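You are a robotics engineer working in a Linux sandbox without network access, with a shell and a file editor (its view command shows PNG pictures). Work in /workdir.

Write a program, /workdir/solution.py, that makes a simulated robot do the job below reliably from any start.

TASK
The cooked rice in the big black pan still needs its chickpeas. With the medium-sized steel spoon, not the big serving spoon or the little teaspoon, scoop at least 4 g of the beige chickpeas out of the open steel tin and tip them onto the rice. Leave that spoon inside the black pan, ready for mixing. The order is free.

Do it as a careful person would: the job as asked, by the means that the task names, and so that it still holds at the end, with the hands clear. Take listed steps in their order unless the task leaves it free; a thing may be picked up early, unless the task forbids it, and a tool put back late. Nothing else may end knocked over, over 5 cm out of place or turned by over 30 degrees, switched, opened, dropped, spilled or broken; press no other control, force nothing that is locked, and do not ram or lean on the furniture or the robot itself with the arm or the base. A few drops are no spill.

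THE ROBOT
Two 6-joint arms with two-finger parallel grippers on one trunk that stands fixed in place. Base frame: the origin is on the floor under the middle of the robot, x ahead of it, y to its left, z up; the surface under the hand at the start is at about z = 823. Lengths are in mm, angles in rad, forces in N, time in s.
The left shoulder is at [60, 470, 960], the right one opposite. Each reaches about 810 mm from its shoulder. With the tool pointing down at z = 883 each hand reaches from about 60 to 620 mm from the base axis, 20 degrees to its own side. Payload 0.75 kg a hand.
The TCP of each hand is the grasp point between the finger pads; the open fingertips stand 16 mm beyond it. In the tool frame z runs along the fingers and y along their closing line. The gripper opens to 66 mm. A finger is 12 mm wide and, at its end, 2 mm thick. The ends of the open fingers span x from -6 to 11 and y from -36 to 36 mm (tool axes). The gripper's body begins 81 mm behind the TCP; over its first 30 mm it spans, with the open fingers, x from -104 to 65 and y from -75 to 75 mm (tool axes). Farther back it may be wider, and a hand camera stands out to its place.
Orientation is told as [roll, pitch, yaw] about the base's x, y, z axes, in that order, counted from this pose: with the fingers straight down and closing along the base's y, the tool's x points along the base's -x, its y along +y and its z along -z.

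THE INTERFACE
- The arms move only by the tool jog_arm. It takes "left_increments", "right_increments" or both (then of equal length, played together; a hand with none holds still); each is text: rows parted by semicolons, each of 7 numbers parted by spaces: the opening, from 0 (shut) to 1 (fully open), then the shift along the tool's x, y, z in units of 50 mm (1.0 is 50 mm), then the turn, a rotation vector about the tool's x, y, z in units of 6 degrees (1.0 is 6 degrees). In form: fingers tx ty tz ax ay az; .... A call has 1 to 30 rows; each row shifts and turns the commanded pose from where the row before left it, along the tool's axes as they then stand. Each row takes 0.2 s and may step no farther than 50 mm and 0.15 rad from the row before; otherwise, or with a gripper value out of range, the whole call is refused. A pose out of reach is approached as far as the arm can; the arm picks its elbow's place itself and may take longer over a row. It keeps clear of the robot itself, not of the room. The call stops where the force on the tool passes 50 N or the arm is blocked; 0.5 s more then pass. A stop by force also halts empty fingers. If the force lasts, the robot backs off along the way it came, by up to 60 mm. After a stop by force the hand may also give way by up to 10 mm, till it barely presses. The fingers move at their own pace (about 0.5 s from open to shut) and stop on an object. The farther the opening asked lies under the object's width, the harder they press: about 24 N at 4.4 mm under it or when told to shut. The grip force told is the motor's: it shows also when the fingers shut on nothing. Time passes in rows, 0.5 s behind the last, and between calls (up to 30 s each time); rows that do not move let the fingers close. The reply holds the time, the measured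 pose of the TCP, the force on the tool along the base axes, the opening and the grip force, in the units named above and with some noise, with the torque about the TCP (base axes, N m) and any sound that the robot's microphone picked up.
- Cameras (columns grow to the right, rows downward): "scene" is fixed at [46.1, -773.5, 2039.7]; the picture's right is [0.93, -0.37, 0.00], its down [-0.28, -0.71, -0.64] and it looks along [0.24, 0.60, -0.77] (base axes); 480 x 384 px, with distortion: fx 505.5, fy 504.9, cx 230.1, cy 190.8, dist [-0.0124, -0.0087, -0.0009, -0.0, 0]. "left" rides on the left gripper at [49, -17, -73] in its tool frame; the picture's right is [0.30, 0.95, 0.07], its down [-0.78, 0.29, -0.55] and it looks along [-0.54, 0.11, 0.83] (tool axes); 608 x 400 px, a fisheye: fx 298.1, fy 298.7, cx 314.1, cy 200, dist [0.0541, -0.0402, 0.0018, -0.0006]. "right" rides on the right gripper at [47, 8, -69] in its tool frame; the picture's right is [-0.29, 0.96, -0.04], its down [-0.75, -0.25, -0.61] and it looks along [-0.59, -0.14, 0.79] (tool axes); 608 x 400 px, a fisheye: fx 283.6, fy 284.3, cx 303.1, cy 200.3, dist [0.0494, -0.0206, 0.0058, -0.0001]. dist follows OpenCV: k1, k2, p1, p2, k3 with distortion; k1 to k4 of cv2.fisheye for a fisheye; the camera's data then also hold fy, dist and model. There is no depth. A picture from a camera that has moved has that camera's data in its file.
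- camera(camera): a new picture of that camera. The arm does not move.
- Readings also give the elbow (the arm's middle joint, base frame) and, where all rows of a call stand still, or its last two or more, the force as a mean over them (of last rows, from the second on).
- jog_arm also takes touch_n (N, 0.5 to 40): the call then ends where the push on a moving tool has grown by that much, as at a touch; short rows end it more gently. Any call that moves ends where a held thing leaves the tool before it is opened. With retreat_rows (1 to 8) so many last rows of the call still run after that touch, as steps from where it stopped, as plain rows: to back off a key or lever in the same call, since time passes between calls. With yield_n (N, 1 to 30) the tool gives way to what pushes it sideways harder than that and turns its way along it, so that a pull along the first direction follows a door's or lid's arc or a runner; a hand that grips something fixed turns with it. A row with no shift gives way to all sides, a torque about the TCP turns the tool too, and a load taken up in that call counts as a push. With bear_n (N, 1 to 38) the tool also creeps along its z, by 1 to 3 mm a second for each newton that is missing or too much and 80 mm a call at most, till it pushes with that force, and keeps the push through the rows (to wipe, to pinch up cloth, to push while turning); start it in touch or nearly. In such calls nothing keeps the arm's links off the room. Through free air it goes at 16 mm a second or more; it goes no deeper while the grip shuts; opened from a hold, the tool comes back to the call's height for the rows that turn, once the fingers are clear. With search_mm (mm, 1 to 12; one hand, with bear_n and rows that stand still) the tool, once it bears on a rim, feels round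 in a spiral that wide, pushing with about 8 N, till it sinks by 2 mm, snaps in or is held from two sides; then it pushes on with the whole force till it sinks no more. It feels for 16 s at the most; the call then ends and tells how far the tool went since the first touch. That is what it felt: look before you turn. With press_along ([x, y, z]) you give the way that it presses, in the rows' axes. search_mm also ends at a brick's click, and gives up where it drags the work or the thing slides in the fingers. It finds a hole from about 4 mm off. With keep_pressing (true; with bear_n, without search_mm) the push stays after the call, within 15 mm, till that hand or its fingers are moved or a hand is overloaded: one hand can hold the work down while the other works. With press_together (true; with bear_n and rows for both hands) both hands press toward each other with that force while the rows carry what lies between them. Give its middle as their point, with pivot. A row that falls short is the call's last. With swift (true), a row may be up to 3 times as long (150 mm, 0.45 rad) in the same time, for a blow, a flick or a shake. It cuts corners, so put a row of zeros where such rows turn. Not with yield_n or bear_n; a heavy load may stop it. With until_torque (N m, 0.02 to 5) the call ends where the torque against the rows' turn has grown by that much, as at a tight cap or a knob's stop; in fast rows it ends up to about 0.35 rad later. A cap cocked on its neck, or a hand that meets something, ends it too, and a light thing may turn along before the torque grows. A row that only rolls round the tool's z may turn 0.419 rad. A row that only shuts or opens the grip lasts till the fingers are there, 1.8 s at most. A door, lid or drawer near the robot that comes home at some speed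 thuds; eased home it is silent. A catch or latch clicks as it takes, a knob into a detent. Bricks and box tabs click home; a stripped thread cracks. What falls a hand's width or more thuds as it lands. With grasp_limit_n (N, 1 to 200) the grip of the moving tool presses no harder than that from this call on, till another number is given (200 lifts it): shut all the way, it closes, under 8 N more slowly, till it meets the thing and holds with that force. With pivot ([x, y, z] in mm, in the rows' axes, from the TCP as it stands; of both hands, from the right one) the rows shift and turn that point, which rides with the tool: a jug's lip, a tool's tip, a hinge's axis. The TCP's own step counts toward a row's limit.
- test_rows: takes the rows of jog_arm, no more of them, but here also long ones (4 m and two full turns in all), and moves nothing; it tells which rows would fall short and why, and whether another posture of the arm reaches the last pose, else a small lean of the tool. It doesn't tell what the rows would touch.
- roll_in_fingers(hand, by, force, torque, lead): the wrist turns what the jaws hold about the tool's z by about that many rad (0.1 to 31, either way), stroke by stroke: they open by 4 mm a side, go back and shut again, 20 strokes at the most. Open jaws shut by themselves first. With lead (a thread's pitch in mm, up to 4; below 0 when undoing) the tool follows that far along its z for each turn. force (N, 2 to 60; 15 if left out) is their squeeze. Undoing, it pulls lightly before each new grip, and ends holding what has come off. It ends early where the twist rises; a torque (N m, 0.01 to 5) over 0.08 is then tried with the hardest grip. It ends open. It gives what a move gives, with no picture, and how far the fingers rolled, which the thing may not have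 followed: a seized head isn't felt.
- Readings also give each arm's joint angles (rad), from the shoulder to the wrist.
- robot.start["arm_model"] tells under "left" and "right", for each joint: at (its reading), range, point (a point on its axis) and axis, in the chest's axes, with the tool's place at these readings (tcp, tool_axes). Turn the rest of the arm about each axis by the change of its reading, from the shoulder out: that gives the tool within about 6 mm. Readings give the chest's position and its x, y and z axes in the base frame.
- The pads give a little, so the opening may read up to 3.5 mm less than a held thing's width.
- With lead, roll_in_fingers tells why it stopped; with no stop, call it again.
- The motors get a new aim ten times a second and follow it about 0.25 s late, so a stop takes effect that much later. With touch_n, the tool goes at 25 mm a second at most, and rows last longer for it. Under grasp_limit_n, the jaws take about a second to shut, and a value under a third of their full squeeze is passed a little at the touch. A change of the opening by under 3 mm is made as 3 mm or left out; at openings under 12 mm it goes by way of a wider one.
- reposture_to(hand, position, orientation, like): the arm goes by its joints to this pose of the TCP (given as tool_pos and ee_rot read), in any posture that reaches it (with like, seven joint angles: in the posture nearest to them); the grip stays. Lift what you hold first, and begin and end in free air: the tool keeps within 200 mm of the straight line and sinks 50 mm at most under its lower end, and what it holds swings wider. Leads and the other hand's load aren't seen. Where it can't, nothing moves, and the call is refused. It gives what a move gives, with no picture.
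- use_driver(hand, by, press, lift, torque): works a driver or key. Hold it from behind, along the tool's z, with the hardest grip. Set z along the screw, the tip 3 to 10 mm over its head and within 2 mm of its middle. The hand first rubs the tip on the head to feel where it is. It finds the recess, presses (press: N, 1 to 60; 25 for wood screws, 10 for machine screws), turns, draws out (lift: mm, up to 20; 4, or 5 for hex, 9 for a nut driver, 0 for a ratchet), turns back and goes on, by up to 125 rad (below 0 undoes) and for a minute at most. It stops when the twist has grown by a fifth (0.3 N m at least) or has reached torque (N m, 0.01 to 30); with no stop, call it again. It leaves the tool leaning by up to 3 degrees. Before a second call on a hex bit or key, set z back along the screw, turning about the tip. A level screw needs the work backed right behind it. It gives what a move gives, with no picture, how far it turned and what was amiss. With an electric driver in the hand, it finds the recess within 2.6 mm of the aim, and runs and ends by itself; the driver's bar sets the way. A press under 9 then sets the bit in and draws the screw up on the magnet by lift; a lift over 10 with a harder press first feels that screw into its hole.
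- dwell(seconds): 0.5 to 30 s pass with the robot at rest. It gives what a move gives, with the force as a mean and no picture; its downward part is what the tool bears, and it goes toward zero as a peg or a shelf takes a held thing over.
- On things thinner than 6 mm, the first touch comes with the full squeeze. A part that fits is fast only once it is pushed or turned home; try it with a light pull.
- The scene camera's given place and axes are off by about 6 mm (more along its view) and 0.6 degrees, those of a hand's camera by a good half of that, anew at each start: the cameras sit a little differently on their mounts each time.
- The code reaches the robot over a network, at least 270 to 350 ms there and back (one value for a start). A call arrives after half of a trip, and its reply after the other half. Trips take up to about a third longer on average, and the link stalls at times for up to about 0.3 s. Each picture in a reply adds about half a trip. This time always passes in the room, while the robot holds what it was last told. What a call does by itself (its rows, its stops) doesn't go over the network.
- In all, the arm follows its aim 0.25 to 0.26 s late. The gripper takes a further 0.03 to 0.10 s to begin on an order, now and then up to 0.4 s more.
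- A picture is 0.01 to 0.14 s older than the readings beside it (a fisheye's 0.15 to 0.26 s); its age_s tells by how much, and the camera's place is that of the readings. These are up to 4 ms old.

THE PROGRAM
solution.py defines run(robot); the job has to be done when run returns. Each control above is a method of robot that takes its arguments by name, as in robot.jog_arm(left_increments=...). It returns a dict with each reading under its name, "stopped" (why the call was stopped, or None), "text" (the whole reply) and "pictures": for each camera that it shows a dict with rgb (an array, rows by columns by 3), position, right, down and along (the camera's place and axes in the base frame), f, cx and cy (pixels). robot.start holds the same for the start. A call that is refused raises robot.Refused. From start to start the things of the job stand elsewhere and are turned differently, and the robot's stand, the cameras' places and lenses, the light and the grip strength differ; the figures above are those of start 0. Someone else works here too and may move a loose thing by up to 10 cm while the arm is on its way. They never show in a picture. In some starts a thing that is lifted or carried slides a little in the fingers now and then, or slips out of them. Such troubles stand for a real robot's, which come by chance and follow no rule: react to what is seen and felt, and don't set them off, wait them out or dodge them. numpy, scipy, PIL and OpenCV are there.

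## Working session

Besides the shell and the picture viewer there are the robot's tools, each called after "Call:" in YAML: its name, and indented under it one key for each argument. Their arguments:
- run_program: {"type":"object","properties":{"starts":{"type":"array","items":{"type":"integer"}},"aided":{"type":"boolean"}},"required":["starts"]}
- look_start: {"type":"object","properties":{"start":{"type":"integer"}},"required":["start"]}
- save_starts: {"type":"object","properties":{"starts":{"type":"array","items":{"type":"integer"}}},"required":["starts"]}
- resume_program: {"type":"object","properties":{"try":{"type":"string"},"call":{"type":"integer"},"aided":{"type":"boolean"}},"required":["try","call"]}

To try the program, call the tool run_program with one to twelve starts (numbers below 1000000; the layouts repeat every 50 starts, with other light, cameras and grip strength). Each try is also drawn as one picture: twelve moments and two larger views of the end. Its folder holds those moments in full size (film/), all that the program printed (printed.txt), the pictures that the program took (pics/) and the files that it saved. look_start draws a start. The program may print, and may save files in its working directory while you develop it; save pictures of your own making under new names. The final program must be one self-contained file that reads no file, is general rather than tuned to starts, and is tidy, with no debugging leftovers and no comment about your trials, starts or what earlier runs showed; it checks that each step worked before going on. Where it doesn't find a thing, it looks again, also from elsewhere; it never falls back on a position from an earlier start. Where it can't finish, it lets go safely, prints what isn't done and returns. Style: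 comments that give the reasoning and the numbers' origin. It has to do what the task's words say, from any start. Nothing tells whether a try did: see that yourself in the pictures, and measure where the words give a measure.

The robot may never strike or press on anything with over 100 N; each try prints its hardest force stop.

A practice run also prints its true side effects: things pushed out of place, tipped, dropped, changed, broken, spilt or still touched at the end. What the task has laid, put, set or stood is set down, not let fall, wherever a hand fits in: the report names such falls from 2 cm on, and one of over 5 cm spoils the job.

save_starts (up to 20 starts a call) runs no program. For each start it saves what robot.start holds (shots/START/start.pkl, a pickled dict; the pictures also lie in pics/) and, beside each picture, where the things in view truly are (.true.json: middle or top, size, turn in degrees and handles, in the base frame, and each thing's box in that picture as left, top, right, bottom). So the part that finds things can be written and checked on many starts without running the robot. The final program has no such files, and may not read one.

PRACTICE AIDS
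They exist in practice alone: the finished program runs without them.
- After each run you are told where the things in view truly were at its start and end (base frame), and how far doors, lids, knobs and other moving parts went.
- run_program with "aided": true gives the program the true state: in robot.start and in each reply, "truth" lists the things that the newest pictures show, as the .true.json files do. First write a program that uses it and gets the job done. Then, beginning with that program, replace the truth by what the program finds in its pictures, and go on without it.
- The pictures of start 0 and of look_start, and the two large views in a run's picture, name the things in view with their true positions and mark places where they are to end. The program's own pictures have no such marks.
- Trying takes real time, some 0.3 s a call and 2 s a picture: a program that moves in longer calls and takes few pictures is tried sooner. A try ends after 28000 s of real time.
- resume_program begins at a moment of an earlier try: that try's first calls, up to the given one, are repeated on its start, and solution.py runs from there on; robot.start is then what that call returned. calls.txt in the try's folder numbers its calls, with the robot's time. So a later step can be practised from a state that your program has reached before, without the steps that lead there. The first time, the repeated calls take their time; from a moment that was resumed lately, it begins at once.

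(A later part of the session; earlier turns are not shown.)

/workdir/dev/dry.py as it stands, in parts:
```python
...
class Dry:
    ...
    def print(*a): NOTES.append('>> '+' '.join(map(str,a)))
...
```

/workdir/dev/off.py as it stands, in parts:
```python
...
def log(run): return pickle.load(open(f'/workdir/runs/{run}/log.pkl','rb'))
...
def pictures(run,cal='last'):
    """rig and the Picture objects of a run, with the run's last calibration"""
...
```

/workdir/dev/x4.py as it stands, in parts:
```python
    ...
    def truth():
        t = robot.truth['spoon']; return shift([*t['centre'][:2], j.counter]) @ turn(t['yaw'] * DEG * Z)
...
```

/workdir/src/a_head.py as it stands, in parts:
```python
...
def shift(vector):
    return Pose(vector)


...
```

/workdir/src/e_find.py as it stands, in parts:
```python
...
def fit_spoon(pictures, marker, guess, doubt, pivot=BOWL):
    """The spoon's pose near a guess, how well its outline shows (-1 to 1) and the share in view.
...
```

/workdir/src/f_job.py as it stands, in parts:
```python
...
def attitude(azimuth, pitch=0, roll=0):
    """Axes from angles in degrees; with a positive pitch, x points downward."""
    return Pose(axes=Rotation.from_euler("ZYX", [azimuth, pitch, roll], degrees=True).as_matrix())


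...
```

```bash
cd /workdir && cat dev/x9.py dev/x8.py dev/wrap.py dev/off.py dev/dry.sh dev/dry.py dev/t.sh; ls runs | tail -30
```

```text
def side_look(R, pose):
    if R.solve(pose) is not None:
        R.swing(pose); R.look()
def run(robot):
    j = Job(robot); R = j.right; j.survey(j.look_round(0)); d = robot.d(); out = []
    def true():
        t = robot.truth['spoon']; roll = t['tilt'] * (1 if t['tilt'] > 15 else -1 if t['tilt'] > 12 else 0)
        return shift([*(d + t['centre'])[:2], j.counter]) @ attitude(t['yaw']) @ shift([0, 0.157 * roll, 0]), roll
    home = true()[0]; base = j.choose_hold(home)[1]; hold = hold_at(22, Pose(axes=base.axes), 12)
    for k, (yaw, r) in enumerate([(15, 20), (-15, -20), (0, 20), (10, -20), (-10, 0), (0, 0)]):
        S, roll = true(); out.append(roll); R.width = 20
        for side in (-90, 90): side_look(R, S @ shift(side * Y) @ backed(hold, 130) @ shift(20 * X))
        if k == 5 or abs(roll) > 40: break
        G = S @ attitude(0, 0, roll) @ hold; R.width = 25
        try:
            R.swing(raised(G, 120)); R.move(backed(G, 20), G, within=1.8, speed=100); R.grip(0)
            P = home @ attitude(yaw, 0, r) @ hold
            R.move(raised(G, 15), raised(P, 15), P, speed=60)
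        except Trouble: pass
        R.grip(25); R.move(raised(R.pose, 110))
    print(out)

def run(robot):
    j = restore(robot, STATE); R = j.right; d = j.dev_shift
    R.move(backed(R.pose, 40)); out = {}
    def true():
        t = robot.truth['spoon']; roll = t['tilt'] * (1 if t['tilt'] > 15 else -1 if t['tilt'] > 12 else 0)
        return shift([*(d + t['centre'])[:2], j.counter]) @ attitude(t['yaw']) @ shift([0, 0.157 * roll, 0]), roll
    home = shift([25, -30, 0]) @ true()[0]; lim = 200
    rng = np.random.default_rng(1)
    for rep in range(14):
      for x, depth, limit in [(22, 8, 200), (22, 10, 200), (22, 12, 200), (22, 14, 200), (22, 16, 200), (22, 12, 12), (10, 12, 200)]:
        hold = hold_at(x, attitude(180) @ DOWN, depth); R.width = 25
        S, roll = true()
        if abs(roll) > 40: break
        if limit != lim:
            lim = limit; R.rig.reading = robot._r.jog_arm(right_increments=f"{25/66} 0 0 0 0 0 0", grasp_limit_n=limit)
        G = shift(S @ attitude(0, 0, roll) @ on_spoon(x)) @ Pose(axes=S.axes) @ attitude(0, 0, 0.5 * roll + rng.normal() * 6) @ shift(-on_spoon(x) + [rng.normal() * 3, rng.normal(), 0]) @ hold
        try:
            R.move(backed(G, 20), G, within=1.6, speed=70)
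            op = R.grip(0); t0 = robot.truth['spoon']['tilt']
            R.move(raised(G, 20), raised(home @ attitude(0, 10, 30) @ hold, 50), speed=80)
            R.rig.reading = robot.dwell(seconds=4)
            R.move(raised(home @ hold, 15), speed=80); t = robot.truth['spoon']['tilt']; op2 = R.opening
            R.move(home @ hold, speed=40)
            out.setdefault((x, depth, limit), []).append(f"{'r' if roll else ''}{t}({op})")
        except Trouble as e: out.setdefault((x, depth, limit), []).append('LOST')
        R.grip(25); R.move(raised(R.pose, 20))
    for k, v in out.items(): print(k, *v)

# ======== development wrapper (not part of the final program) ========
import pickle, sys, traceback, time as _time
np.set_printoptions(precision=1, suppress=True, linewidth=200)
LOG = []
_out = open('trace.txt', 'w'); _print = print
def note(*a, **k): _print(*a, **k, file=_out, flush=True)
def print(*a, **k): note('>>', *a, **k); _print(*a, **k)
def _tag():
    f = sys._getframe(2); names = []
    while f:
        n = f.f_code.co_name
        if n in ('run', '_run'): break
        if n not in ('_send', '_play', 'follow', 'through', 'call', '<lambda>', '<listcomp>'): names.append(f'{n}')
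        f = f.f_back
    return '/'.join(names[::-1][-3:])
JOB = []
_init = Job.__init__
def _init2(s, robot): JOB.append(s); _init(s, robot)
Job.__init__ = _init2
def _plain(v):
    if isinstance(v, Pose): return ('Pose', v.at.tolist(), v.axes.tolist())
    if isinstance(v, np.ndarray): return ('array', v.tolist()) if v.size < 200 else ('big', v.shape, __import__('base64').b64encode(__import__('zlib').compress(np.round(v * 100).astype(np.int16).tobytes())))
    if isinstance(v, (list, tuple)): return [_plain(x) for x in v]
    if isinstance(v, dict): return {k: _plain(x) for k, x in v.items()}
    if isinstance(v, np.generic): return v.item()
    return v if isinstance(v, (int, float, str, bool)) else None
def _rich(v):
    if isinstance(v, tuple): return Pose(v[1], np.array(v[2])) if v[0] == 'Pose' else np.array(v[1]) if v[0] == 'array' else np.frombuffer(__import__('zlib').decompress(__import__('base64').b64decode(v[2])), np.int16).reshape(v[1]) / 100
    return [_rich(x) for x in v] if isinstance(v, list) else {k: _rich(x) for k, x in v.items()} if isinstance(v, dict) else v
def _parts(j): return dict(job=j, rig=j.rig, left=j.left, right=j.right)
def _state():
    if JOB: return {n: {k: _plain(v) for k, v in vars(o).items() if k not in ('rig', 'arms', 'left', 'right', 'robot', 'reading', 'aim')} for n, o in _parts(JOB[0]).items()}
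def restore(robot, state):
    j = Job(robot)
    for n, o in _parts(j).items(): vars(o).update({k: _rich(v) for k, v in state[n].items()})
    return j
class Spy:
    def __init__(s, robot):
        s._r = robot; s.Refused = robot.Refused; s.n = 0
        s.start = robot.start
        if 't' not in s.start:
            s.start = dict(robot.dwell(seconds=0.5)); s.n += 1
        s.last = s.start; s.truth = {}; s._take(s.start)
        LOG.append(dict(n=0, tag='start', kind='start', r=dict(s.start)))
    def d(s):
        j = JOB[0]
        if not hasattr(j, 'dev_shift') and j.tin is not None and 'chickpea tin' in s.truth:
            j.dev_shift = j.tin - 50 * Z - s.truth['chickpea tin']['centre']; note('frame shift', j.dev_shift)
        return getattr(j, 'dev_shift', 0)
    def _take(s, r):
        T = r.get('truth') or []
        if isinstance(T, dict): T = T['things']
        for t in T: s.truth[t['name']] = dict(t, n=s.n)
        if 't' in r: s.last = r
    def __getattr__(s, name):
        def call(**kw):
            tag = _tag(); r = getattr(s._r, name)(**kw); s.n += 1; s._take(r)
            e = dict(n=s.n, tag=tag, kind=name, kw={k: v for k, v in kw.items() if 'incr' not in k}, r=dict(r))
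            arm = sys._getframe(1).f_locals.get('self')
            if isinstance(arm, Arm): e.update(side=arm.side, cal={a.side: (a.offset.copy(), a.mount.copy(), a.stand.at, a.stand.axes) for a in (arm.rig.left, arm.rig.right)})
            if name == 'jog_arm':
                side = arm.side; e.update(aim=arm.aim.copy(), way=arm.way.astype(int), width=arm.width, state=_state())
                old = arm.rig.reading; arm.rig.reading = r; P = arm.pose; arm.rig.reading = old
                path = sys._getframe(2).f_locals.get('path'); o = f"  #{s.n} t{r['t']:.0f} {side[0].upper()} {tag} p{P.at}"
                if path is not None: o += f" err{P.at - arm.forward(path[-1]).at}"; e['goal'] = path[-1]
                o += f" op{r['left_opening']}/{r['right_opening']} F{np.round(r[side + '_wrist_force']).astype(int)}"
                t = s.truth.get('spoon')
                if t and t['n'] == s.n and t.get('handles'):
                    h = np.array(t['handles'][0]) + s.d(); c = np.array(t['centre']) + s.d()
                    if norm(c - P.at) < 130: o += f" | c{P.inverse @ c} h{P.inverse @ h} y{t['yaw']:.0f} t{t['tilt']}"
                if r['stopped']: o += ' STOP ' + r['stopped']
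                snd = [l for l in r['text'].split('\n') if 'sound' in l.lower() or 'heard' in l.lower()]
                note(o, *snd)
            elif name == 'camera':
                e['reading'] = {k: v for k, v in s.last.items() if k not in ('pictures', 'text', 'truth', 'arm_model')}
                note(f"  #{s.n} cam {kw['camera']} {tag}")
            LOG.append(e); return r
        return call
_run = run
def run(robot):
    spy = Spy(robot)
    try: _run(spy)
    except Exception as e: note('CRASH', traceback.format_exc()); _print('CRASH', repr(e)[:150])
    finally: pickle.dump(LOG, open('log.pkl', 'wb')); note('CPU', _time.process_time())
# offline helpers
import sys,glob,pickle,json,os
_src=''.join(open(f).read() for f in sorted(glob.glob('/workdir/src/*.py')))
exec(compile(_src,'src','exec'))
np.set_printoptions(precision=1,suppress=True,linewidth=200)
A=lambda *v: np.array(v,float)
class Fake:
    def __init__(s,i): s.start=pickle.load(open(f'/workdir/shots/{i}/start.pkl','rb'))
def things(i):
    T={}
    for c in ['scene','left','right']:
        for t in json.load(open(f'/workdir/shots/{i}/pics/000_{c}.true.json'))['things']: T[t['name'] if t['name']!='steel tumbler' else 'tumbler%d'%t['centre'][0]]=t
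    return T
def log(run): return pickle.load(open(f'/workdir/runs/{run}/log.pkl','rb'))
def tr(r,name):
    T=r.get('truth') or []
    if isinstance(T,dict): T=T['things']
    for t in T:
        if t['name']==name: return t
def pictures(run,cal='last'):
    """rig and the Picture objects of a run, with the run's last calibration"""
    L=log(run); rig=Rig(type('F',(),dict(start=L[0]['r']))); out=[]
    for e in L:
        for k,v in e.get('cal',{}).items(): a=getattr(rig,k); a.offset,a.mount,a.stand=v[0],v[1],Pose(*v[2:])
    T={}
    for e in L:
        t=e['r'].get('truth') or []
        for x in (t['things'] if isinstance(t,dict) else t): T[x['name']]=x
        if e['kind']=='camera' and e['kw']['camera']!='scene':
            s=e['kw']['camera']; rig.reading=e['reading']; P=Picture(e['r']['pictures'][s],getattr(rig,s)); P.n=e['n']; P.tag=e['tag']; P.truth=dict(T); P.e=e; out.append(P)
    if run.startswith('015'):
        f=f'/workdir/runs/{run}/cal.pkl'
        if not os.path.exists(f): print('cal',calibrate((rig.left,rig.right),out[:20])); pickle.dump([(a.offset,a.mount,a.stand.at,a.stand.axes) for a in (rig.left,rig.right)],open(f,'wb'))
        for a,v in zip((rig.left,rig.right),pickle.load(open(f,'rb'))): a.offset,a.mount,a.stand=v[0],v[1],Pose(*v[2:])
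        for P in out: P.place()
    return rig,out
def draw(P,*poses,text=''):
    im=cv2.resize(P.rgb[...,::-1].astype(np.uint8),None,fx=1,fy=1)
    for pose,c in zip(poses,[(0,255,0),(0,0,255),(255,255,0)]):
        for p in P.project(pose@OUTLINE): cv2.circle(im,tuple((p*16).astype(int).clip(-99999,99999).tolist()),12,c,-1,cv2.LINE_AA,4)
    cv2.putText(im,text,(4,392),0,0.5,(0,255,255),1); return im
def sheet(ims,cols=3,scale=1,out='/tmp/m.png'):
    ims=list(ims)
    while len(ims)%cols: ims.append(ims[0]*0)
    cv2.imwrite(out,cv2.resize(np.vstack([np.hstack(ims[i:i+cols]) for i in range(0,len(ims),cols)]),None,fx=scale,fy=scale,interpolation=cv2.INTER_AREA))
#!/bin/bash
cd /workdir; export OMP_NUM_THREADS=1; (python dev/dry.py "range(20)" v > /tmp/d1.txt &  python dev/dry.py "range(20,40)" v > /tmp/d2.txt; wait)
cat /tmp/d1.txt /tmp/d2.txt | grep -v "way\|>>\|hold\|^    rest (0, 0) 0 0" | awk '/^[0-9]/{printf "\n%s", $0; n=0; next} {n++; if(n<=2|| /rest/) printf " |%s", $0}' | sed "s/  */ /g; s/'//g; s/obs: (8, scoop, False), //; s/hand: (3., take_over, False)//; s/meeting//g; s/[][{}().:,]//g; s/False//g; s/  */ /g"
# kinematic dry run of the job's planners with true places in place of perception
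exec(open('/workdir/dev/off.py').read().replace("exec(compile(_src,","exec(compile(_src.replace('/ 1000','* 0'),"))
import traceback,time
class Dry:
    Refused=RuntimeError
    def __init__(s,i): s.start=Fake(i).start; s.r=dict(s.start); s.t=0; s.worst={}; s.carried=0; T=things(i); s.edge=min(T[k]['centre'][0]-r for k,r in (('black cooking pan',154),('spoon',20),('chickpea tin',42)))
    def reposture_to(s,**kw): return s.r
    def jog_arm(s,**kw):
        side='left' if 'left_increments' in kw else 'right'; arm=getattr(s.rig,side); other=arm.other
        f=sys._getframe(1); names=[]
        while f: names.append(f.f_code.co_name); f=f.f_back
        P=arm.pose; tree=KDTree(other.body(other.joints,PALM_POINTS))
        tag=[n for n in names if n in ('pick_up','take_over','offer','free_hands','attempt','scoop','pour','watch','set_down','work','<module>')][0]
        for row in kw[side+'_increments'].split(';'):
            v=np.array(row.split(),float); P=P@shift(v[1:4]*50)@turn(v[4:]*np.pi/30); s.t+=0.2
            if arm.hold is not None:
                s.carried+=50*norm(v[1:4]); S=P@arm.hold.inverse
                if tag!='pick_up' and s.edge is not None:
                    for k,c in (('up',100*S.z[2] if tag!='pour' else 100),('x',S.at[0]-s.edge),('low',-S.at[2]+820)):
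                        if c<s.worst.get(k,(999,))[0]: s.worst[k]=(round(c),tag)
            full=P@(HAND_POINTS if arm.hold is None else np.vstack([HAND_POINTS,arm.hold.inverse@OUTLINE]))
            for k,c in (('obs',s.rig.clearance(full if 'swing' in names else P@PALM_POINTS)),('hand',tree.query(full if 'swing' in names or tag!='take_over' else P@PALM_POINTS)[0].min())):
                if c<s.worst.get(k,(999,))[0]: s.worst[k]=(round(c),tag,'swing' in names)
        q=arm.aim.copy(); s.r=dict(s.r,stopped=None,text=''); s.t+=0.9
        s.r[side+'_opening']=max(v[0]*66,2 if arm.hold is PEN_HOLD else 4); s.r[side+'_joint angles']=np.insert(q*[-1,1,1,-1,1,-1] if side=='left' else q,2,0)
        return s.r
Arm.look=lambda s: None
NOTES=[]
def note(*a): NOTES.append(' '.join(map(str,a)).replace('np.float64',''))
def setup(i,seed=None):
    global fit_spoon,find_tin,find_pan,weigh_chickpeas,find_spoon
    T=things(i); d=Dry(i); job=Job(d); d.rig=job.rig; z0=T['chickpea tin']['foot_top_z'][0]
    S=shift([*T['spoon']['centre'][:2],z0])@turn(T['spoon']['yaw']*DEG*Z)
    def survey(p=None):
        job.left.park(); job.right.swing(view_pose(250,-400,1130)); d.worst={}
        job.counter=z0; job.note_tin(A(*T['chickpea tin']['centre'][:2],z0+100)); job.note_pan(A(*T['black cooking pan']['centre'][:2],z0+89),-47*Z)
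        job.rig.obstacles.update({k:(A(*t['centre'][:2],z0+92),0,37) for k,t in T.items() if k.startswith('tumbler')},counter=((z0+15)*Z,0,2000))
    job.survey=survey; job.look_round=lambda n:[]; find_spoon=lambda *p:S; grams=iter([3,9,9,9] if os.environ.get('TWICE') else [9]*3)
    fit_spoon=lambda p,m,g,*d:(g,1,1); find_tin=lambda *a:job.tin; find_pan=lambda *a:job.pan; weigh_chickpeas=lambda *a:next(grams)
    return job,d
find_rounds=lambda *a:[]
bowl_aside=lambda *a:float(os.environ.get('ASIDE',0))*(a[2] is not None and not NOTES[-9:].count('aside') and not NOTES.append('aside'))
if __name__=='__main__':
    _p=print
    def print(*a): NOTES.append('>> '+' '.join(map(str,a)))
    for i in eval(sys.argv[1]):
        NOTES.clear(); job,d=setup(i); t=time.time()
        try: job.attempt(0); _p(i,'ok',round(d.t),round(d.carried),d.worst,round(time.time()-t))
        except Exception as e: _p(i,'FAIL',repr(e),[(f.name,f.lineno) for f in traceback.extract_tb(e.__traceback__)][2:])
        if len(sys.argv)>2: _p('    '+'\n    '.join(n for n in dict.fromkeys(NOTES) if not n.startswith(('aside','close','tin ','pan seen','review'))))
#!/bin/bash
# t.sh run [from [to]] : the trace after the survey, shortened
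grep -v "look_round/" /workdir/runs/$1/trace.txt | awk -v a=${2:-0} -v b=${3:-9999} '/^  #/{n=substr($1,2)+0} n>=a&&n<=b' | grep -v "^  File\|^    \|Traceback" | sed 's/attempt\///; s/  */ /g; s/\[ /[/g; s/ \]/]/g; s/; the commanded pose.*//' | cut -c1-230
038_start31
038_start32
038_start33
038_start7
039_start1
040_start1
041_start27
041_start34
041_start36
041_start37
042_start38
042_start39
042_start53
042_start55
042_start56
042_start69
042_start72
042_start73
042_start74
042_start79
042_start83
042_start85
043_start73
044_start73
045_start60
045_start71
045_start73
045_start74
045_start78
045_start83
```

```bash
cd /workdir && for s in 73 74 83 60 71 78; do head -c 300 runs/045_start$s/printed.txt; echo; done; cat > dev/side2.py <<'E'
exec(open('/workdir/dev/off.py').read())
def note(*a): pass
for st in (73,74,83,60,71,78):
    run=f'045_start{st}'; rig,P=pictures(run)
    L=log(run); state=[e['state'] for e in L if e.get('state')][-1]
    d=np.array(state['job']['dev_shift'][1]); counter=state['job']['counter']
    S=[p for p in P if 'side_look' in p.tag]
    groups=[]
    for p in S:
        if groups and p.n-groups[-1][-1].n<=3: groups[-1].append(p)
        else: groups.append([p])
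    o=[]
    for g in groups:
        t=g[-1].truth['spoon']; roll=t['tilt']*(1 if t['tilt']>15 else -1 if t['tilt']>12 else 0)
        G=shift([*(d+t['centre'])[:2],counter])@attitude(t['yaw'])
        f,c,sh=fit_spoon(g,brightness,G,(3,2,1.5,12,3,1.5))
        r=Rotation.from_matrix(f.axes).as_euler('ZYX',True)
        o.append(f"{len(g)}: {roll}->{r[2]:.0f} p{r[1]:.0f} c{c:.2f} s{sh:.2f}")
    print(st,' | '.join(o))
E
OMP_NUM_THREADS=1 python dev/side2.py
```

```text
[0, 17, 0, -14, 17, 0]

[0, -14, -14, -14, -14, -14]

[0, -14, -14, 0, 17, 0]

[0, 0, 17, 17, 17, 17]

[0, 0, 17, 0, 0, 0]

[0, 17, 17, 17, 17, 0]

73 2: 0->-1 p1 c0.88 s0.81 | 2: 17->33 p3 c0.57 s0.84 | 2: 0->2 p2 c0.83 s0.82 | 2: -14->-9 p2 c0.73 s0.81 | 2: 17->16 p1 c0.68 s0.86 | 2: 0->0 p2 c0.87 s0.82
74 2: 0->1 p0 c0.79 s0.82 | 2: -14->-6 p0 c0.73 s0.79 | 2: -14->-9 p0 c0.73 s0.79 | 2: -14->-10 p-0 c0.76 s0.80 | 2: -14->-9 p1 c0.78 s0.81 | 2: -14->-5 p0 c0.73 s0.80
83 2: 0->1 p0 c0.90 s0.74 | 2: -14->-2 p1 c0.86 s0.73 | 2: -14->-7 p1 c0.88 s0.74 | 2: 0->3 p-1 c0.88 s0.75 | 2: 17->10 p-1 c0.84 s0.76 | 2: 0->-1 p0 c0.90 s0.76
60 1: 0->-2 p-2 c0.96 s0.76 | 1: 0->-4 p-1 c0.95 s0.74 | 2: 17->9 p1 c0.88 s0.74 | 2: 17->9 p1 c0.88 s0.74 | 2: 17->9 p1 c0.87 s0.76 | 2: 17->8 p1 c0.88 s0.74
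71 2: 0->3 p1 c0.89 s0.65 | 2: 0->-0 p1 c0.91 s0.68 | 2: 17->10 p1 c0.84 s0.68 | 2: 0->-3 p1 c0.89 s0.68 | 2: 0->-0 p1 c0.88 s0.66 | 2: 0->4 p1 c0.89 s0.67
78 2: 0->2 p1 c0.86 s0.74 | 1: 17->11 p-0 c0.92 s0.59 | 1: 17->11 p0 c0.92 s0.58 | 1: 17->11 p-0 c0.93 s0.59 | 2: 17->11 p2 c0.81 s0.76 | 2: 0->3 p-0 c0.88 s0.74
```

```bash
cd /workdir && for s in 74 78 71; do echo == $s; grep -n "STOP" runs/045_start$s/trace.txt | cut -c1-260; done
```

```text
== 74
68:  #68 t146 R move p[ 395.  -146.   854.5] err[ 6.6  4.9 21.9] op66.1/25.2 F[2 2 2] | c[-15.2   3.7  34.2] h[-41.9   3.6  34.6] y-77 t14 STOP stopped in row 2 (right hand): the force on the tool passed its limit at 50 N (the readings are from after the stop)
78:  #79 t162 R move p[ 395.5 -144.3  853.7] err[ 7.1  6.6 21. ] op66.1/25.2 F[2 1 2] | c[-13.6   5.   33.4] h[-40.3   4.8  33.9] y-77 t14 STOP stopped in row 2 (right hand): the force on the tool passed its limit at 61 N (the readings are from after the stop)
88:  #90 t179 R move p[ 397.  -145.5  853.9] err[ 8.6  5.4 21.2] op66.1/25.2 F[-3 -3  2] | c[-15.    6.2  33.9] h[-41.7   6.2  34.4] y-77 t14 STOP stopped in row 2 (right hand): the force on the tool passed its limit at 58 N (the readings are from after the st
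98:  #101 t196 R move p[ 396.1 -146.1  853.9] err[ 7.7  4.8 21.3] op66.1/25.2 F[-1 -2  1] | c[-15.6   4.9  33.7] h[-42.3   4.7  34.1] y-77 t14 STOP stopped in row 2 (right hand): the force on the tool passed its limit at 55 N (the readings are from after the s
== 78
67:  #67 t147 R move p[ 538.8 -311.1  889.8] err[ 9.3 -2.8 51.5] op65.9/24.6 F[-10  -3   1] | c[-16.5   1.8  62.7] h[-43.6   1.1  62.3] y95 t17 STOP stopped in row 10 (right hand): the force on the tool passed its limit at 54 N (the readings are from after the
73:  #74 t160 R move p[ 541.4 -310.7  889.9] err[11.8 -2.4 51.6] op65.9/22.9 F[-15  -6  -3] | c[-16.9  -1.   63.3] h[-43.9  -1.7  62.8] y95 t17 STOP stopped in row 10 (right hand): the force on the tool passed its limit at 55 N (the readings are from after the
== 71
```

```bash
cd /workdir && cat > dev/side2.py <<'E'
exec(open('/workdir/dev/off.py').read())
def note(*a): pass
rng=np.random.default_rng(0)
for st in (73,74,83,60,71,78):
    run=f'045_start{st}'; rig,P=pictures(run)
    L=log(run); state=[e['state'] for e in L if e.get('state')][-1]
    d=np.array(state['job']['dev_shift'][1]); counter=state['job']['counter']
    S=[p for p in P if 'side_look' in p.tag]
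    groups=[]
    for p in S:
        if groups and p.n-groups[-1][-1].n<=3: groups[-1].append(p)
        else: groups.append([p])
    o=[]
    for g in groups:
        t=g[-1].truth['spoon']; roll=t['tilt']*(1 if t['tilt']>15 else -1 if t['tilt']>12 else 0)
        G=shift([*(d+t['centre'])[:2],counter])@attitude(t['yaw'])@shift(rng.normal(size=3)*[2,1,0])
        s=''
        for doubt in [(3,2,1.5,0,3,1.5),(3,2,0,0,0,1.5)]:
            c=[fit_spoon(g,brightness,G@shift(12*Z)@attitude(0,0,r)@shift(-12*Z),doubt)[1] for r in (-15,0,15)]
            s+=f" {(-15,0,15)[np.argmax(c)]}({(sorted(c)[-1]-sorted(c)[-2])*100:.0f})"
        o.append(f"{len(g)}: {roll}->{s}")
    print(st,' | '.join(o))
E
OMP_NUM_THREADS=1 python dev/side2.py
```

```text
73 2: 0-> 0(6) 0(9) | 2: 17-> 0(2) 15(1) | 2: 0-> 0(5) 0(11) | 2: -14-> 0(1) -15(8) | 2: 17-> 15(9) 15(3) | 2: 0-> 0(7) 0(7)
74 2: 0-> 0(8) 0(13) | 2: -14-> -15(2) -15(2) | 2: -14-> -15(8) -15(8) | 2: -14-> -15(3) -15(1) | 2: -14-> 0(1) -15(5) | 2: -14-> -15(2) -15(0)
83 2: 0-> 0(2) 0(6) | 2: -14-> 0(3) -15(0) | 2: -14-> -15(0) -15(4) | 2: 0-> 0(3) 0(2) | 2: 17-> 15(6) 15(6) | 2: 0-> -15(8) -15(8)
60 1: 0-> -15(1) -15(2) | 1: 0-> -15(4) -15(15) | 2: 17-> 15(2) 0(1) | 2: 17-> 15(0) 0(2) | 2: 17-> 15(0) 0(7) | 2: 17-> 15(3) 0(2)
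71 2: 0-> 0(3) 0(7) | 2: 0-> 0(10) 0(11) | 2: 17-> 15(6) 15(9) | 2: 0-> 0(6) 0(5) | 2: 0-> 0(3) 0(5) | 2: 0-> 0(5) 0(8)
78 2: 0-> 0(4) 0(4) | 1: 17-> 15(9) 15(8) | 1: 17-> 15(10) 15(10) | 1: 17-> 15(10) 15(9) | 2: 17-> 0(1) 15(0) | 2: 0-> 0(4) 0(6)
```

```bash
cd /workdir && cat runs/043_start73/printed.txt | cut -c1-400; echo; cat runs/044_start73/printed.txt | cut -c1-400; ls runs/043_start73; python - <<'E'
import numpy as np,re
rng=np.random.default_rng(1)
rows=[l.split(') ',1)[1].split() for l in open('/workdir/runs/044_start73/printed.txt') if l.startswith('(')]
cfg=[(22, 8, 200), (22, 10, 200), (22, 12, 200), (22, 14, 200), (22, 16, 200), (22, 12, 12), (10, 12, 200)]
out=[]
for rep in range(14):
    for k,c in enumerate(cfg):
        r=rng.normal()*6; dx=rng.normal()*3; dy=rng.normal()
        if rep<len(rows[k]): out.append((round(r,1),round(dy,1),round(dx),c[:2],rows[k][rep]))
for o in sorted(out,key=lambda o:(o[4][0]=='r',o[0])): print(*o)
E
```

```text
(22, 6, 200) LOST LOST 0>3>3(5.2/5.2) 0>2>2(5.2/5.2) 17>23>15(5.2/5.2) 0>4>4(4.9/4.9)
(22, 10, 200) 17>11>22(3.6/3.4) 17>14>6(3.9/3.9) 0>0>1(3.9/3.9) 0>1>1(3.9/3.6) 17>13>4(5.2/5.2) 0>1>1(3.9/3.9)
(22, 13, 200) -14>17>13(3.4/3.4) 0>1>1(2.9/2.9) 0>1>1(3.1/3.1) 0>0>4(3.4/3.9) 0>1>1(3.4/3.1) 0>3>4(3.4/3.4)
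(22, 10, 10) -14>14>8(5.5/5.5) 0>8>7(5.7/5.7) 0>6>6(3.9/3.9) 0>5>7(4.2/3.4) 0>2>3(4.4/4.4) 0>4>7(5.2/4.2)
(22, 6, 10) -14>16>10(5.5/5.5) -14>8>1(5.7/5.7) 0>6>5(5.7/5.7) 0>10>7(5.5/5.5) 0>0>0(5.7/5.7) 17>11>2(5.7/5.7)
(0, 6, 200) -14>9>3(6.0/6.0) LOST 0>6>6(6.0/6.0) 0>5>5(6.0/6.0) 0>8>8(6.0/6.0) 0>4>4(5.7/5.7)
(-16, 5, 200) 0>2>1(7.3/7.3) 17>17>8(7.3/7.3) 0>3>3(7.5/7.5) LOST 0>4>4(7.3/7.3) 0>7>8(7.0/7.0)

(22, 8, 200) 4(5.7) 5(5.7) LOST 93(0.0) 6(5.7) LOST 5(5.2) r1(5.2) 10(4.9) 4(4.9) 3(5.2) 4(5.2) 5(4.9) r3(5.2)
(22, 10, 200) 4(4.2) r90(0.0) 13(3.9) r9(4.2) 87(4.7) 10(3.9) 5(5.2) 10(4.9) 13(3.6) 4(4.9) 5(5.2) 5(3.6) r9(3.9) 90(0.0)
(22, 12, 200) 0(3.6) r9(3.6) r2(3.6) 4(4.2) r13(3.4) 4(3.4) 8(3.9) r2(3.1) 17(3.9) 6(3.9) 1(3.4) r86(3.1) r8(3.1) r8(3.6)
(22, 14, 200) 5(3.4) r89(2.9) 7(3.4) 5(3.4) 9(3.6) 1(2.9) 91(0.0) 5(3.4) r11(3.1) 20(3.1) 8(3.1) 6(3.1) 22(3.1) 6(3.4)
(22, 16, 200) 10(2.6) 11(3.1) 17(2.6) 7(2.6) 6(3.1) 10(2.6) 9(2.6) 6(2.9) 87(2.9) r10(2.6) r86(2.3) 2(2.6) r86(0.0) 91(2.3)
(22, 12, 12) r4(3.6) r87(3.4) r5(3.6) 86(4.4) 87(3.4) r10(3.4) 7(3.9) 1(3.4) r19(3.1) 11(3.9) 4(3.6) 9(4.2) 13(5.5) 9(3.9)
(10, 12, 200) 7(3.9) 5(4.2) 7(3.4) 4(4.7) r7(3.4) r87(0.0) r86(0.0) 1(3.1) 97(4.2) 7(3.9) 2(4.4) 2(4.2) r91(0.0) 88(3.6)
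calls.txt
film
film.png
log.pkl
printed.txt
solution.py
trace.txt
-10.0 -0.6 2 (22, 12) 17(3.9)
-9.7 0.2 3 (22, 12) 6(3.9)
-9.6 -0.6 5 (22, 16) 2(2.6)
-9.2 -0.4 2 (22, 12) 9(4.2)
-8.4 -0.9 -1 (22, 12) 9(3.9)
-7.8 0.4 3 (22, 10) 4(4.2)
-7.5 -0.8 2 (22, 8) 5(5.2)
-7.1 -2.1 0 (22, 14) 5(3.4)
-6.9 0.4 -2 (10, 12) 2(4.4)
-6.6 -0.5 1 (22, 8) 93(0.0)
-5.1 -1.0 -1 (22, 14) 91(0.0)
-4.9 -0.5 2 (22, 14) 7(3.4)
-4.9 0.3 2 (22, 14) 5(3.4)
-4.7 0.0 -1 (10, 12) 7(3.9)
-4.7 -1.6 0 (10, 12) 97(4.2)
-4.4 -0.5 0 (22, 16) 10(2.6)
-4.0 -1.3 0 (22, 12) 11(3.9)
-3.8 0.7 1 (22, 12) 1(3.4)
-3.6 -0.1 0 (22, 8) 10(4.9)
-3.4 -1.2 0 (22, 10) 5(5.2)
-3.2 0.4 2 (22, 12) 0(3.6)
-3.2 0.5 -4 (22, 12) 4(3.6)
-3.0 0.5 -1 (22, 10) 5(5.2)
-2.6 -0.3 -1 (22, 12) 1(3.4)
-2.4 -0.2 1 (22, 12) 8(3.9)
-1.7 1.0 4 (22, 8) 5(5.7)
-1.7 -0.9 1 (22, 14) 6(3.4)
-1.6 -2.3 3 (22, 14) 9(3.6)
-0.8 -1.4 0 (22, 16) 6(3.1)
-0.7 0.8 -1 (22, 12) 86(4.4)
-0.4 -0.1 -3 (22, 8) LOST
-0.3 -0.9 3 (22, 12) 13(5.5)
-0.0 0.5 1 (22, 10) 87(4.7)
0.0 -1.1 -3 (22, 16) 9(2.6)
-0.0 -0.2 3 (22, 16) 6(2.9)
0.2 -0.7 0 (22, 14) 1(2.9)
0.3 -1.0 1 (10, 12) 7(3.4)
0.3 0.8 -1 (22, 14) 8(3.1)
0.6 -0.5 0 (22, 10) 13(3.9)
0.6 0.2 -1 (22, 14) 6(3.1)
0.7 -0.7 -4 (10, 12) 5(4.2)
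0.7 0.2 0 (22, 10) 13(3.6)
0.9 0.9 -1 (22, 12) 4(3.4)
1.0 1.2 -1 (22, 8) 4(4.9)
1.2 -1.2 -5 (10, 12) 4(4.7)
1.5 -0.3 4 (22, 12) 4(4.2)
1.5 0.7 -2 (22, 8) 5(4.9)
1.8 0.5 0 (22, 14) 5(3.4)
1.9 -0.1 -1 (10, 12) 2(4.2)
2.0 0.9 -2 (22, 12) 87(3.4)
2.1 0.3 2 (22, 8) 4(5.7)
2.3 -1.5 -3 (22, 8) LOST
2.4 -2.0 -1 (22, 8) 4(5.2)
2.5 -1.4 1 (22, 10) 5(3.6)
2.6 -0.7 1 (22, 16) 91(2.3)
2.8 0.7 -3 (22, 16) 10(2.6)
3.0 -0.9 0 (22, 16) 87(2.9)
3.0 -0.2 -2 (22, 8) 3(5.2)
3.3 1.8 -3 (22, 14) 20(3.1)
3.7 -1.0 -5 (22, 14) 22(3.1)
4.0 0.2 6 (10, 12) 1(3.1)
5.0 -1.1 -2 (22, 10) 10(4.9)
5.2 -1.8 0 (22, 10) 90(0.0)
5.3 0.9 -3 (22, 16) 17(2.6)
5.3 -0.6 2 (22, 8) 6(5.7)
5.4 -1.5 -1 (22, 16) 7(2.6)
5.8 0.0 -8 (22, 10) 4(4.9)
6.0 0.8 0 (10, 12) 88(3.6)
8.7 -0.1 0 (22, 12) 7(3.9)
10.5 -0.7 0 (22, 10) 10(3.9)
11.2 -0.3 -3 (10, 12) 7(3.9)
12.3 0.7 2 (22, 16) 11(3.1)
-16.3 -0.2 -6 (22, 10) r90(0.0)
-7.0 1.3 2 (22, 14) r11(3.1)
-5.4 1.6 -1 (22, 12) r2(3.1)
-3.8 -2.5 1 (10, 12) r91(0.0)
-3.1 0.2 -5 (22, 12) r87(3.4)
-2.8 0.1 -3 (22, 10) r9(3.9)
-2.5 0.2 1 (22, 12) r9(3.6)
-1.9 -0.7 0 (22, 16) r86(2.3)
-0.8 1.2 2 (10, 12) r7(3.4)
-0.1 -0.3 -4 (22, 12) r5(3.6)
0.2 0.0 -4 (22, 16) r86(0.0)
1.4 -1.6 2 (22, 10) r9(4.2)
2.6 -1.2 1 (22, 8) r1(5.2)
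2.7 -0.9 -1 (22, 12) r8(3.1)
3.1 -0.2 -1 (10, 12) r86(0.0)
3.6 -0.3 0 (22, 12) r4(3.6)
3.6 0.3 3 (22, 12) r2(3.6)
3.7 -1.0 8 (10, 12) r87(0.0)
3.8 -0.4 3 (22, 12) r8(3.6)
4.6 -1.1 -2 (22, 12) r86(3.1)
5.3 -0.1 1 (22, 12) r13(3.4)
9.1 -2.5 -5 (22, 12) r10(3.4)
12.1 0.4 -3 (22, 16) r10(2.6)
12.7 -0.4 -3 (22, 14) r89(2.9)
17.2 -1.1 3 (22, 12) r19(3.1)
18.6 -0.7 -2 (22, 8) r3(5.2)
```

```bash
cd /workdir && awk '/^def run\(robot\):/{c++} c==2' runs/043_start73/solution.py | sed '/development wrapper/,$d'; sed -n 1,75p runs/044_start73/trace.txt | sed 's/  */ /g; s/\[ /[/g; s/ \]/]/g' | cut -c1-170
```

```text
def run(robot):
    j = restore(robot, STATE); R = j.right; d = j.dev_shift
    R.move(backed(R.pose, 40)); out = {}
    def true():
        t = robot.truth['spoon']; roll = t['tilt'] * (1 if t['tilt'] > 15 else -1 if t['tilt'] > 12 else 0)
        return shift([*(d + t['centre'])[:2], j.counter]) @ attitude(t['yaw']) @ shift([0, 0.157 * roll, 0]), roll
    home = shift([25, -30, 0]) @ true()[0]; lim = 200
    for rep in range(6):
      for x, depth, limit in [(22, 6, 200), (22, 10, 200), (22, 13, 200), (22, 10, 10), (22, 6, 10), (0, 6, 200), (-16, 5, 200)]:
        hold = hold_at(x, attitude(180) @ DOWN, depth); R.width = 25
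        S, roll = true()
        if abs(roll) > 40: break
        if limit != lim:
            lim = limit; R.rig.reading = robot._r.jog_arm(right_increments=f"{25/66} 0 0 0 0 0 0", grasp_limit_n=limit)
        G = shift(S @ attitude(0, 0, roll) @ on_spoon(x)) @ Pose(axes=S.axes) @ attitude(0, 0, 0.5 * roll) @ shift(-on_spoon(x)) @ hold
        try:
            R.move(backed(G, 20), G, within=1.6, speed=70)
            op = R.grip(0); t0 = robot.truth['spoon']['tilt']
            R.move(raised(G, 20), raised(home @ attitude(0, 10, 30) @ hold, 50), speed=80)
            R.rig.reading = robot.dwell(seconds=6)
            R.move(raised(home @ hold, 15), speed=80); t = robot.truth['spoon']['tilt']; op2 = R.opening
            R.move(home @ hold, speed=40)
            out.setdefault((x, depth, limit), []).append(f"{roll}>{t0}>{t}({op}/{op2})")
        except Trouble as e: out.setdefault((x, depth, limit), []).append('LOST')
        R.grip(25); R.move(raised(R.pose, 20))
    for k, v in out.items(): print(k, *v)

 #2 t141 R move p[434.7 -215.5 881.6] err[0.5 0.2 -1.8] op66.0/28.1 F[1 0 -8] | c[-20.6 0.5 52.2] h[-47. 0.3 52.4] y-143 t0
 #3 t144 R move p[437.5 -221.8 845.7] err[-0.9 -0.8 0.4] op66.0/25.0 F[2 1 7] | c[-22.7 0.7 15.6] h[-49.1 0.8 15.5] y-143 t0
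 #4 t145 R grip p[437.6 -221.7 845.7] op66.0/5.7 F[4 3 8] | c[-23.3 0.1 15.6] h[-49.7 0.2 15.6] y-143 t5
 #5 t147 R move p[455.8 -242. 888.1] err[0.5 -0.2 -0.3] op66.0/5.5 F[12 10 -5] | c[-21.7 0.1 16.] h[-47.6 0.9 15.9] y-143 t28
 #7 t155 R move p[465.7 -249.1 860.6] err[0.4 0.3 0.4] op66.0/5.5 F[-14 -8 -1] | c[-21.8 1.1 15.7] h[-48.2 1.2 15.8] y-143 t4
 #8 t157 R move p[464.7 -249.2 845.8] err[-0.6 0.2 0.6] op66.0/5.5 F[3 3 10] | c[-22.2 -0.2 15.7] h[-48.6 -0.1 15.7] y-143 t4
 #9 t158 R grip p[465. -249.1 845.5] op66.0/25.5 F[2 3 6] | c[-21.7 1.2 15.5] h[-48.1 1.4 15.5] y-143 t1
 #10 t160 R move p[464.6 -249.3 864.5] err[-0.3 -0.3 -1.] op66.0/25.5 F[0 1 -9] | c[-22.1 1. 34.5] h[-48.5 1. 34.5] y-143 t0
 #11 t162 R move p[463.5 -247.9 842.9] err[-1.4 1.2 -0.2] op66.0/25.5 F[3 1 6] | c[-22.1 -2.3 12.7] h[-48.5 -2.3 12.7] y-143 t0
 #12 t163 R move p[464. -249.3 842.4] err[-0.9 -0.2 -0.7] op66.0/25.5 F[2 1 6] | c[-22.6 -0.9 12.4] h[-49. -0.8 12.4] y-143 t0
 #13 t165 R grip p[464.8 -249.9 842.4] op66.0/4.2 F[4 2 6] | c[-20.9 0.1 11.5] h[-46.7 -0.5 11.5] y-144 t5
 #14 t168 R move p[455.2 -242.7 885.9] err[-1. -0.3 -0.8] op66.0/4.2 F[1 0 3] | c[-20.9 0.4 9.6] h[-47. 0.7 8.8] y-141 t34
 #16 t175 R move p[465.9 -248.8 859.] err[0.6 0.7 0.8] op66.0/4.2 F[-14 -8 -1] | c[-21. 0.2 9.9] h[-46.8 -0.6 8.9] y-143 t4
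 #17 t177 R move p[465.2 -249.1 843.5] err[-0.2 0.4 0.3] op66.0/4.2 F[2 2 6] | c[-20.3 -0.2 11.6] h[-46.7 -0.2 11.7] y-143 t3
 #18 t178 R grip p[465. -249.5 842.1] op66.0/25.2 F[-4 -1 3] | c[-21.5 -0.7 12.2] h[-47.9 -0.6 12.2] y-143 t0
 #19 t180 R move p[465.8 -249.3 861.7] err[0.8 0.1 -0.5] op66.0/25.2 F[0 1 -9] | c[-20.7 -0.5 31.7] h[-47.1 -0.5 31.8] y-143 t0
 #20 t182 R move p[467.7 -250.9 841.9] err[1.4 -0.9 0.7] op66.0/25.2 F[2 2 6] | c[-20.1 1.6 12.1] h[-46.5 1.8 12.2] y-143 t0
 #21 t183 R move p[466. -249.9 840.4] err[-0.3 0.1 -0.8] op66.0/25.2 F[2 0 5] | c[-21. -0.4 10.4] h[-47.4 -0.4 10.3] y-143 t0
 #22 t184 R grip p[466. -249.9 840.4] op66.0/3.6 F[-1 0 4] | c[-21. -0.4 10.4] h[-47.4 -0.6 10.3] y-143 t3
 #23 t187 R move p[455.8 -243.3 884.1] err[-1.2 -0.3 -0.9] op66.0/3.6 F[12 10 -6] | c[-20.3 -0.7 10.5] h[-47. -0.4 11.] y-143 t32
 #25 t194 R move p[465.4 -248.6 856.1] err[0.1 0.8 -0.1] op66.0/3.6 F[-14 -8 -1] | c[-20.6 -1.1 10.1] h[-47. -1.1 10.2] y-143 t0
 #26 t196 R move p[463.7 -249.8 840.8] err[-1.7 -0.3 -0.4] op66.0/3.6 F[3 1 6] | c[-20.5 -0.8 9.8] h[-46.9 -0.8 9.7] y-143 t0
 #27 t198 R grip p[463.5 -249.8 840.3] op66.0/24.7 F[-1 0 6] | c[-20.7 -0.9 10.3] h[-47.1 -0.8 10.2] y-143 t0
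 #28 t199 R move p[463.5 -250.8 859.7] err[-0. -0.9 -0.7] op66.0/24.7 F[1 1 -9] | c[-21.4 -0.2 29.6] h[-47.8 -0.2 29.5] y-143 t0
 #29 t201 R move p[464.3 -249.3 839.5] err[-1.3 0.6 0.3] op66.0/24.7 F[2 2 6] | c[-19.8 -0.5 9.5] h[-46.2 -0.4 9.4] y-143 t0
 #30 t202 R grip p[464. -249.4 839.] op66.0/3.4 F[5 2 8] | c[-20.1 -0.6 9.] h[-46.5 -0.5 8.9] y-143 t1
 #31 t205 R move p[457.5 -243.9 881.8] err[-0.3 -0.2 -1.4] op66.0/3.4 F[13 11 -6] | c[-20.3 -0.6 8.8] h[-47. -0.3 9.2] y-143 t30
 #33 t213 R move p[465.7 -248.5 854.8] err[0.3 1. 0.6] op66.0/3.1 F[-13 -7 1] | c[-18.8 0.2 6.8] h[-46. -0.3 5.8] y-144 t5
 #34 t214 R move p[464.4 -249.3 840.3] err[-0.9 0.1 1.1] op66.0/3.1 F[2 1 6] | c[-18.8 -0. 8.4] h[-45.3 0.1 7.5] y-144 t5
 #35 t216 R grip p[463.5 -249.8 837.1] op66.0/25.0 F[-9 -4 3] | c[-19.7 1.2 7.] h[-46.9 0.7 6.9] y-144 t4
 #36 t217 R move p[464.4 -250.3 856.6] err[0.9 -0.4 -0.5] op66.0/25.0 F[0 0 -9] | c[-19.4 1.9 26.5] h[-46.6 1.4 26.3] y-144 t4
 #37 t220 R move p[463.4 -249.2 838.6] err[0.2 -1.7 1.4] op66.0/25.0 F[1 1 8] | c[-19.4 0.3 8.6] h[-46.6 0.3 8.5] y-144 t4
 #38 t221 R move p[464.6 -249.6 838.6] err[1.4 -2.1 1.4] op66.0/25.2 F[4 0 12] | c[-18.6 1.6 8.8] h[-45.8 2. 8.8] y-144 t4
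 #39 t222 R move p[464.6 -249.6 838.6] err[1.4 -2.1 1.4] op66.0/25.2 F[5 -1 13] | c[-18.6 1.4 8.8] h[-45.8 1.5 8.8] y-144 t4
 #40 t223 R move p[464. -249.9 838.1] err[0.7 -2.4 0.8] op66.0/25.2 F[9 0 17] | c[-19.3 1.4 8.2] h[-46.6 1.5 8.2] y-144 t4
 #41 t225 R move p[464.1 -249.1 838.5] err[0.9 -1.6 1.2] op66.0/25.5 F[8 -3 17] | c[-18.7 0.7 8.6] h[-45.9 0.6 8.7] y-144 t4
 #42 t226 R grip p[463.2 -246. 837.2] op66.0/2.6 F[6 -2 14] | c[-19.2 1.3 6.5] h[-46.4 0.9 6.8] y-144 t14
 #43 t229 R move p[457.5 -244.4 880.4] err[-1.2 -0.1 -1.2] op66.0/2.6 F[12 10 -6] | c[-19.3 0. 6.6] h[-46. 0.4 7.] y-144 t22
 #45 t236 R move p[465.2 -248.3 852.8] err[-0.1 1.1 0.6] op66.0/2.6 F[-14 -8 -1] | c[-19.6 0.5 6.9] h[-45.4 -0.2 7.1] y-144 t10
 #46 t238 R move p[463.3 -249.3 836.8] err[-2. 0.1 -0.5] op66.0/2.6 F[2 1 7] | c[-19.6 0.6 6.7] h[-45.4 -0.2 6.7] y-144 t10
 #47 t239 R grip p[467.4 -254.2 837.7] op66.0/24.2 F[6 0 8] | c[-18.6 6.3 7.7] h[-44.4 5.7 7.8] y-144 t14
 #48 t241 R move p[467.9 -254.7 856.9] err[0.5 -0.5 -0.7] op66.0/24.7 F[0 0 -10] | c[-18.5 7.1 26.9] h[-44.3 6.5 26.9] y-144 t14
 #49 t244 R move p[464. -252.2 841.2] err[-0. -1.7 0.4] op66.0/24.7 F[3 1 6] | c[-20.1 2.3 11.3] h[-45.9 2.2 11.4] y-144 t14
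 #50 t245 R move p[465.7 -248.4 841.1] err[1.7 2.2 0.3] op66.0/24.7 F[-14 -7 0] | c[-16.4 0.2 11.2] h[-42.2 -0.1 11.3] y-144 t14
 #51 t247 R move p[463.1 -251.1 838.4] err[-0.9 -0.5 -2.3] op66.0/24.7 F[16 8 -4] | c[-20.2 1. 8.4] h[-46. 0.8 8.2] y-144 t14
 #52 t248 R move p[462.7 -250.3 838.5] err[-1.3 0.3 -2.3] op66.0/24.7 F[12 6 -6] | c[-20. 0.2 8.4] h[-45.8 0.1 8.3] y-144 t14
 #53 t249 R move p[462.5 -249.8 838.4] err[-1.6 0.8 -2.3] op66.0/24.7 F[10 5 -7] | c[-20. -0.4 8.3] h[-45.8 -0.6 8.2] y-144 t14
 #54 t252 R grip p[461.1 -248.5 838.8] op66.0/3.6 F[10 7 0] | c[-20.7 -0.3 8.8] h[-46.5 -0.8 8.7] y-144 t4
 #55 t255 R move p[457.3 -243.1 884.6] err[0.3 -0.1 -0.3] op66.0/3.6 F[12 11 -6] | c[-20.5 -0.2 9.6] h[-46.7 -1.1 9.4] y-143 t31
 #57 t262 R move p[465.4 -249.7 856.] err[0.1 -0.2 -0.2] op66.0/2.9 F[-14 -8 0] | c[-19.1 0.2 6.] h[-45.5 0.2 6.1] y-143 t4
 #58 t264 R move p[465. -250.1 840.8] err[-0.4 -0.7 -0.4] op66.0/2.9 F[3 0 6] | c[-18.3 0. 6.9] h[-44.7 0.1 6.9] y-144 t4
 #59 t265 R grip p[463.4 -250.9 839.4] op66.0/24.7 F[-2 -1 3] | c[-20.1 -0.2 9.3] h[-46.5 -0.2 9.1] y-143 t3
 #60 t267 R move p[464. -250.7 859.] err[0.6 0.3 -0.4] op66.0/24.7 F[0 0 -9] | c[-19.6 -0.1 28.8] h[-46. -0.1 28.6] y-143 t0
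 #61 t270 R move p[475.3 -244.6 839.6] err[0.5 -1.6 0.4] op66.0/24.7 F[1 2 6] | c[-6.8 1.2 9.7] h[-33.2 1.4 9.7] y-143 t0
 #62 t271 R move p[474.2 -241.5 839.6] err[-0.5 1.5 0.4] op66.0/24.7 F[2 1 6] | c[-5.7 -2. 9.5] h[-32.1 -1.9 9.5] y-143 t0
 #63 t273 R move p[474.4 -242.1 839.2] err[-0.4 0.9 -0.] op66.0/24.7 F[4 4 7] | c[-5.9 -1.4 9.1] h[-32.3 -1.2 9.2] y-143 t0
 #64 t274 R grip p[474. -242.9 838.6] op66.0/3.9 F[4 3 6] | c[-6.7 -1. 8.6] h[-33.1 -0.8 8.6] y-143 t1
 #65 t277 R move p[466.7 -236.6 884.5] err[-0.6 -0.1 -0.8] op66.0/3.9 F[13 10 -6] | c[-6.4 -0.8 8.2] h[-32.7 -1.8 8.] y-143 t37
 #67 t284 R move p[475.9 -242.1 854.] err[1. 0.1 -0.2] op66.0/3.9 F[-16 -9 -1] | c[-6.3 -0.8 8.] h[-32.7 -0.8 8.] y-143 t7
 #68 t286 R move p[475.4 -242.6 838.8] err[0.5 -0.3 -0.4] op66.0/3.9 F[2 1 6] | c[-5.6 -1. 7.8] h[-32. -1. 7.7] y-143 t6
 #69 t288 R grip p[474.9 -242.9 838.] op66.0/24.7 F[3 3 6] | c[-7. -1.7 8.] h[-33.4 -1.7 7.9] y-143 t4
 #70 t289 R move p[475. -243.6 857.4] err[0.1 -0.7 -0.6] op66.0/24.7 F[1 0 -10] | c[-7.5 -1.2 27.4] h[-33.9 -1.1 27.2] y-143 t4
 #71 t291 R move p[464.1 -256. 845.5] err[0.2 -1.3 0.3] op66.0/24.7 F[2 1 5] | c[-23.5 1.9 15.6] h[-49.9 2. 15.6] y-143 t4
 #72 t293 R grip p[464.2 -256. 845.5] op66.0/5.7 F[5 2 8] | c[-23.7 0.5 15.5] h[-50.1 0.6 15.5] y-143 t7
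 #73 t295 R move p[455. -241.8 888.7] err[-0.4 0. 0.3] op66.0/5.7 F[12 10 -6] | c[-22.1 0.6 15.4] h[-48.8 1. 15.8] y-142 t27
 #75 t303 R move p[464.7 -250.1 860.6] err[-0.6 -0.7 0.4] op66.0/5.7 F[-16 -7 0] | c[-23.4 1.3 14.5] h[-49.8 1.5 15.5] y-142 t5
 #76 t305 R move p[464.7 -251.3 845.3] err[-0.6 -1.9 0.1] op66.0/5.7 F[3 2 9] | c[-23.5 1.5 15.3] h[-49.9 1.7 15.3] y-142 t5
 #77 t306 R grip p[464.9 -251.2 845.1] op66.0/24.7 F[2 1 6] | c[-22.6 0.8 15.1] h[-49. 1. 15.1] y-142 t14
 #78 t308 R move p[464.6 -251.3 864.4] err[-0.3 -0.1 -0.7] op66.0/24.7 F[0 0 -9] | c[-23. 0.5 34.3] h[-49.4 0.6 34.2] y-142 t14
 #79 t310 R move p[474.4 -247.6 843.6] err[-0.1 0.7 1.2] op66.0/24.7 F[2 0 6] | c[-13. -2.3 13.7] h[-39.4 -2.6 13.5] y-142 t14
 #80 t311 R grip p[473.6 -245.4 843.4] op66.0/0.0 F[1 0 4] | c[-14.2 -6.1 3.2] h[-40.1 -3.4 6.6] y-133 t66
 #81 t315 R move p[455.4 -242.1 887.2] err[-0.8 0.3 0.5] op66.0/0.0 F[2 0 4] | c[-14.6 -4.7 3.5] h[-40.5 -1.9 8.1] y-143 t120
 #83 t322 R move p[466.5 -249.5 858.3] err[1.2 -0. 0.1] op66.0/0.0 F[-15 -8 0] | c[-15.3 -4.6 2.4] h[-40.6 -2.5 7.4] y-137 t90
 #84 t324 R move p[465.3 -249.3 843.2] err[-0. 0.2 -0.] op66.0/0.0 F[1 0 6] | c[-13.9 -5.2 2.2] h[-40.1 -3.7 6.1] y-137 t90
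 #85 t326 R grip p[464.6 -249.6 842.1] op66.0/25.0 F[3 2 5] | c[-14.4 -13.9 8.1] h[-40.9 -8.8 9.1] y-132 t60
```

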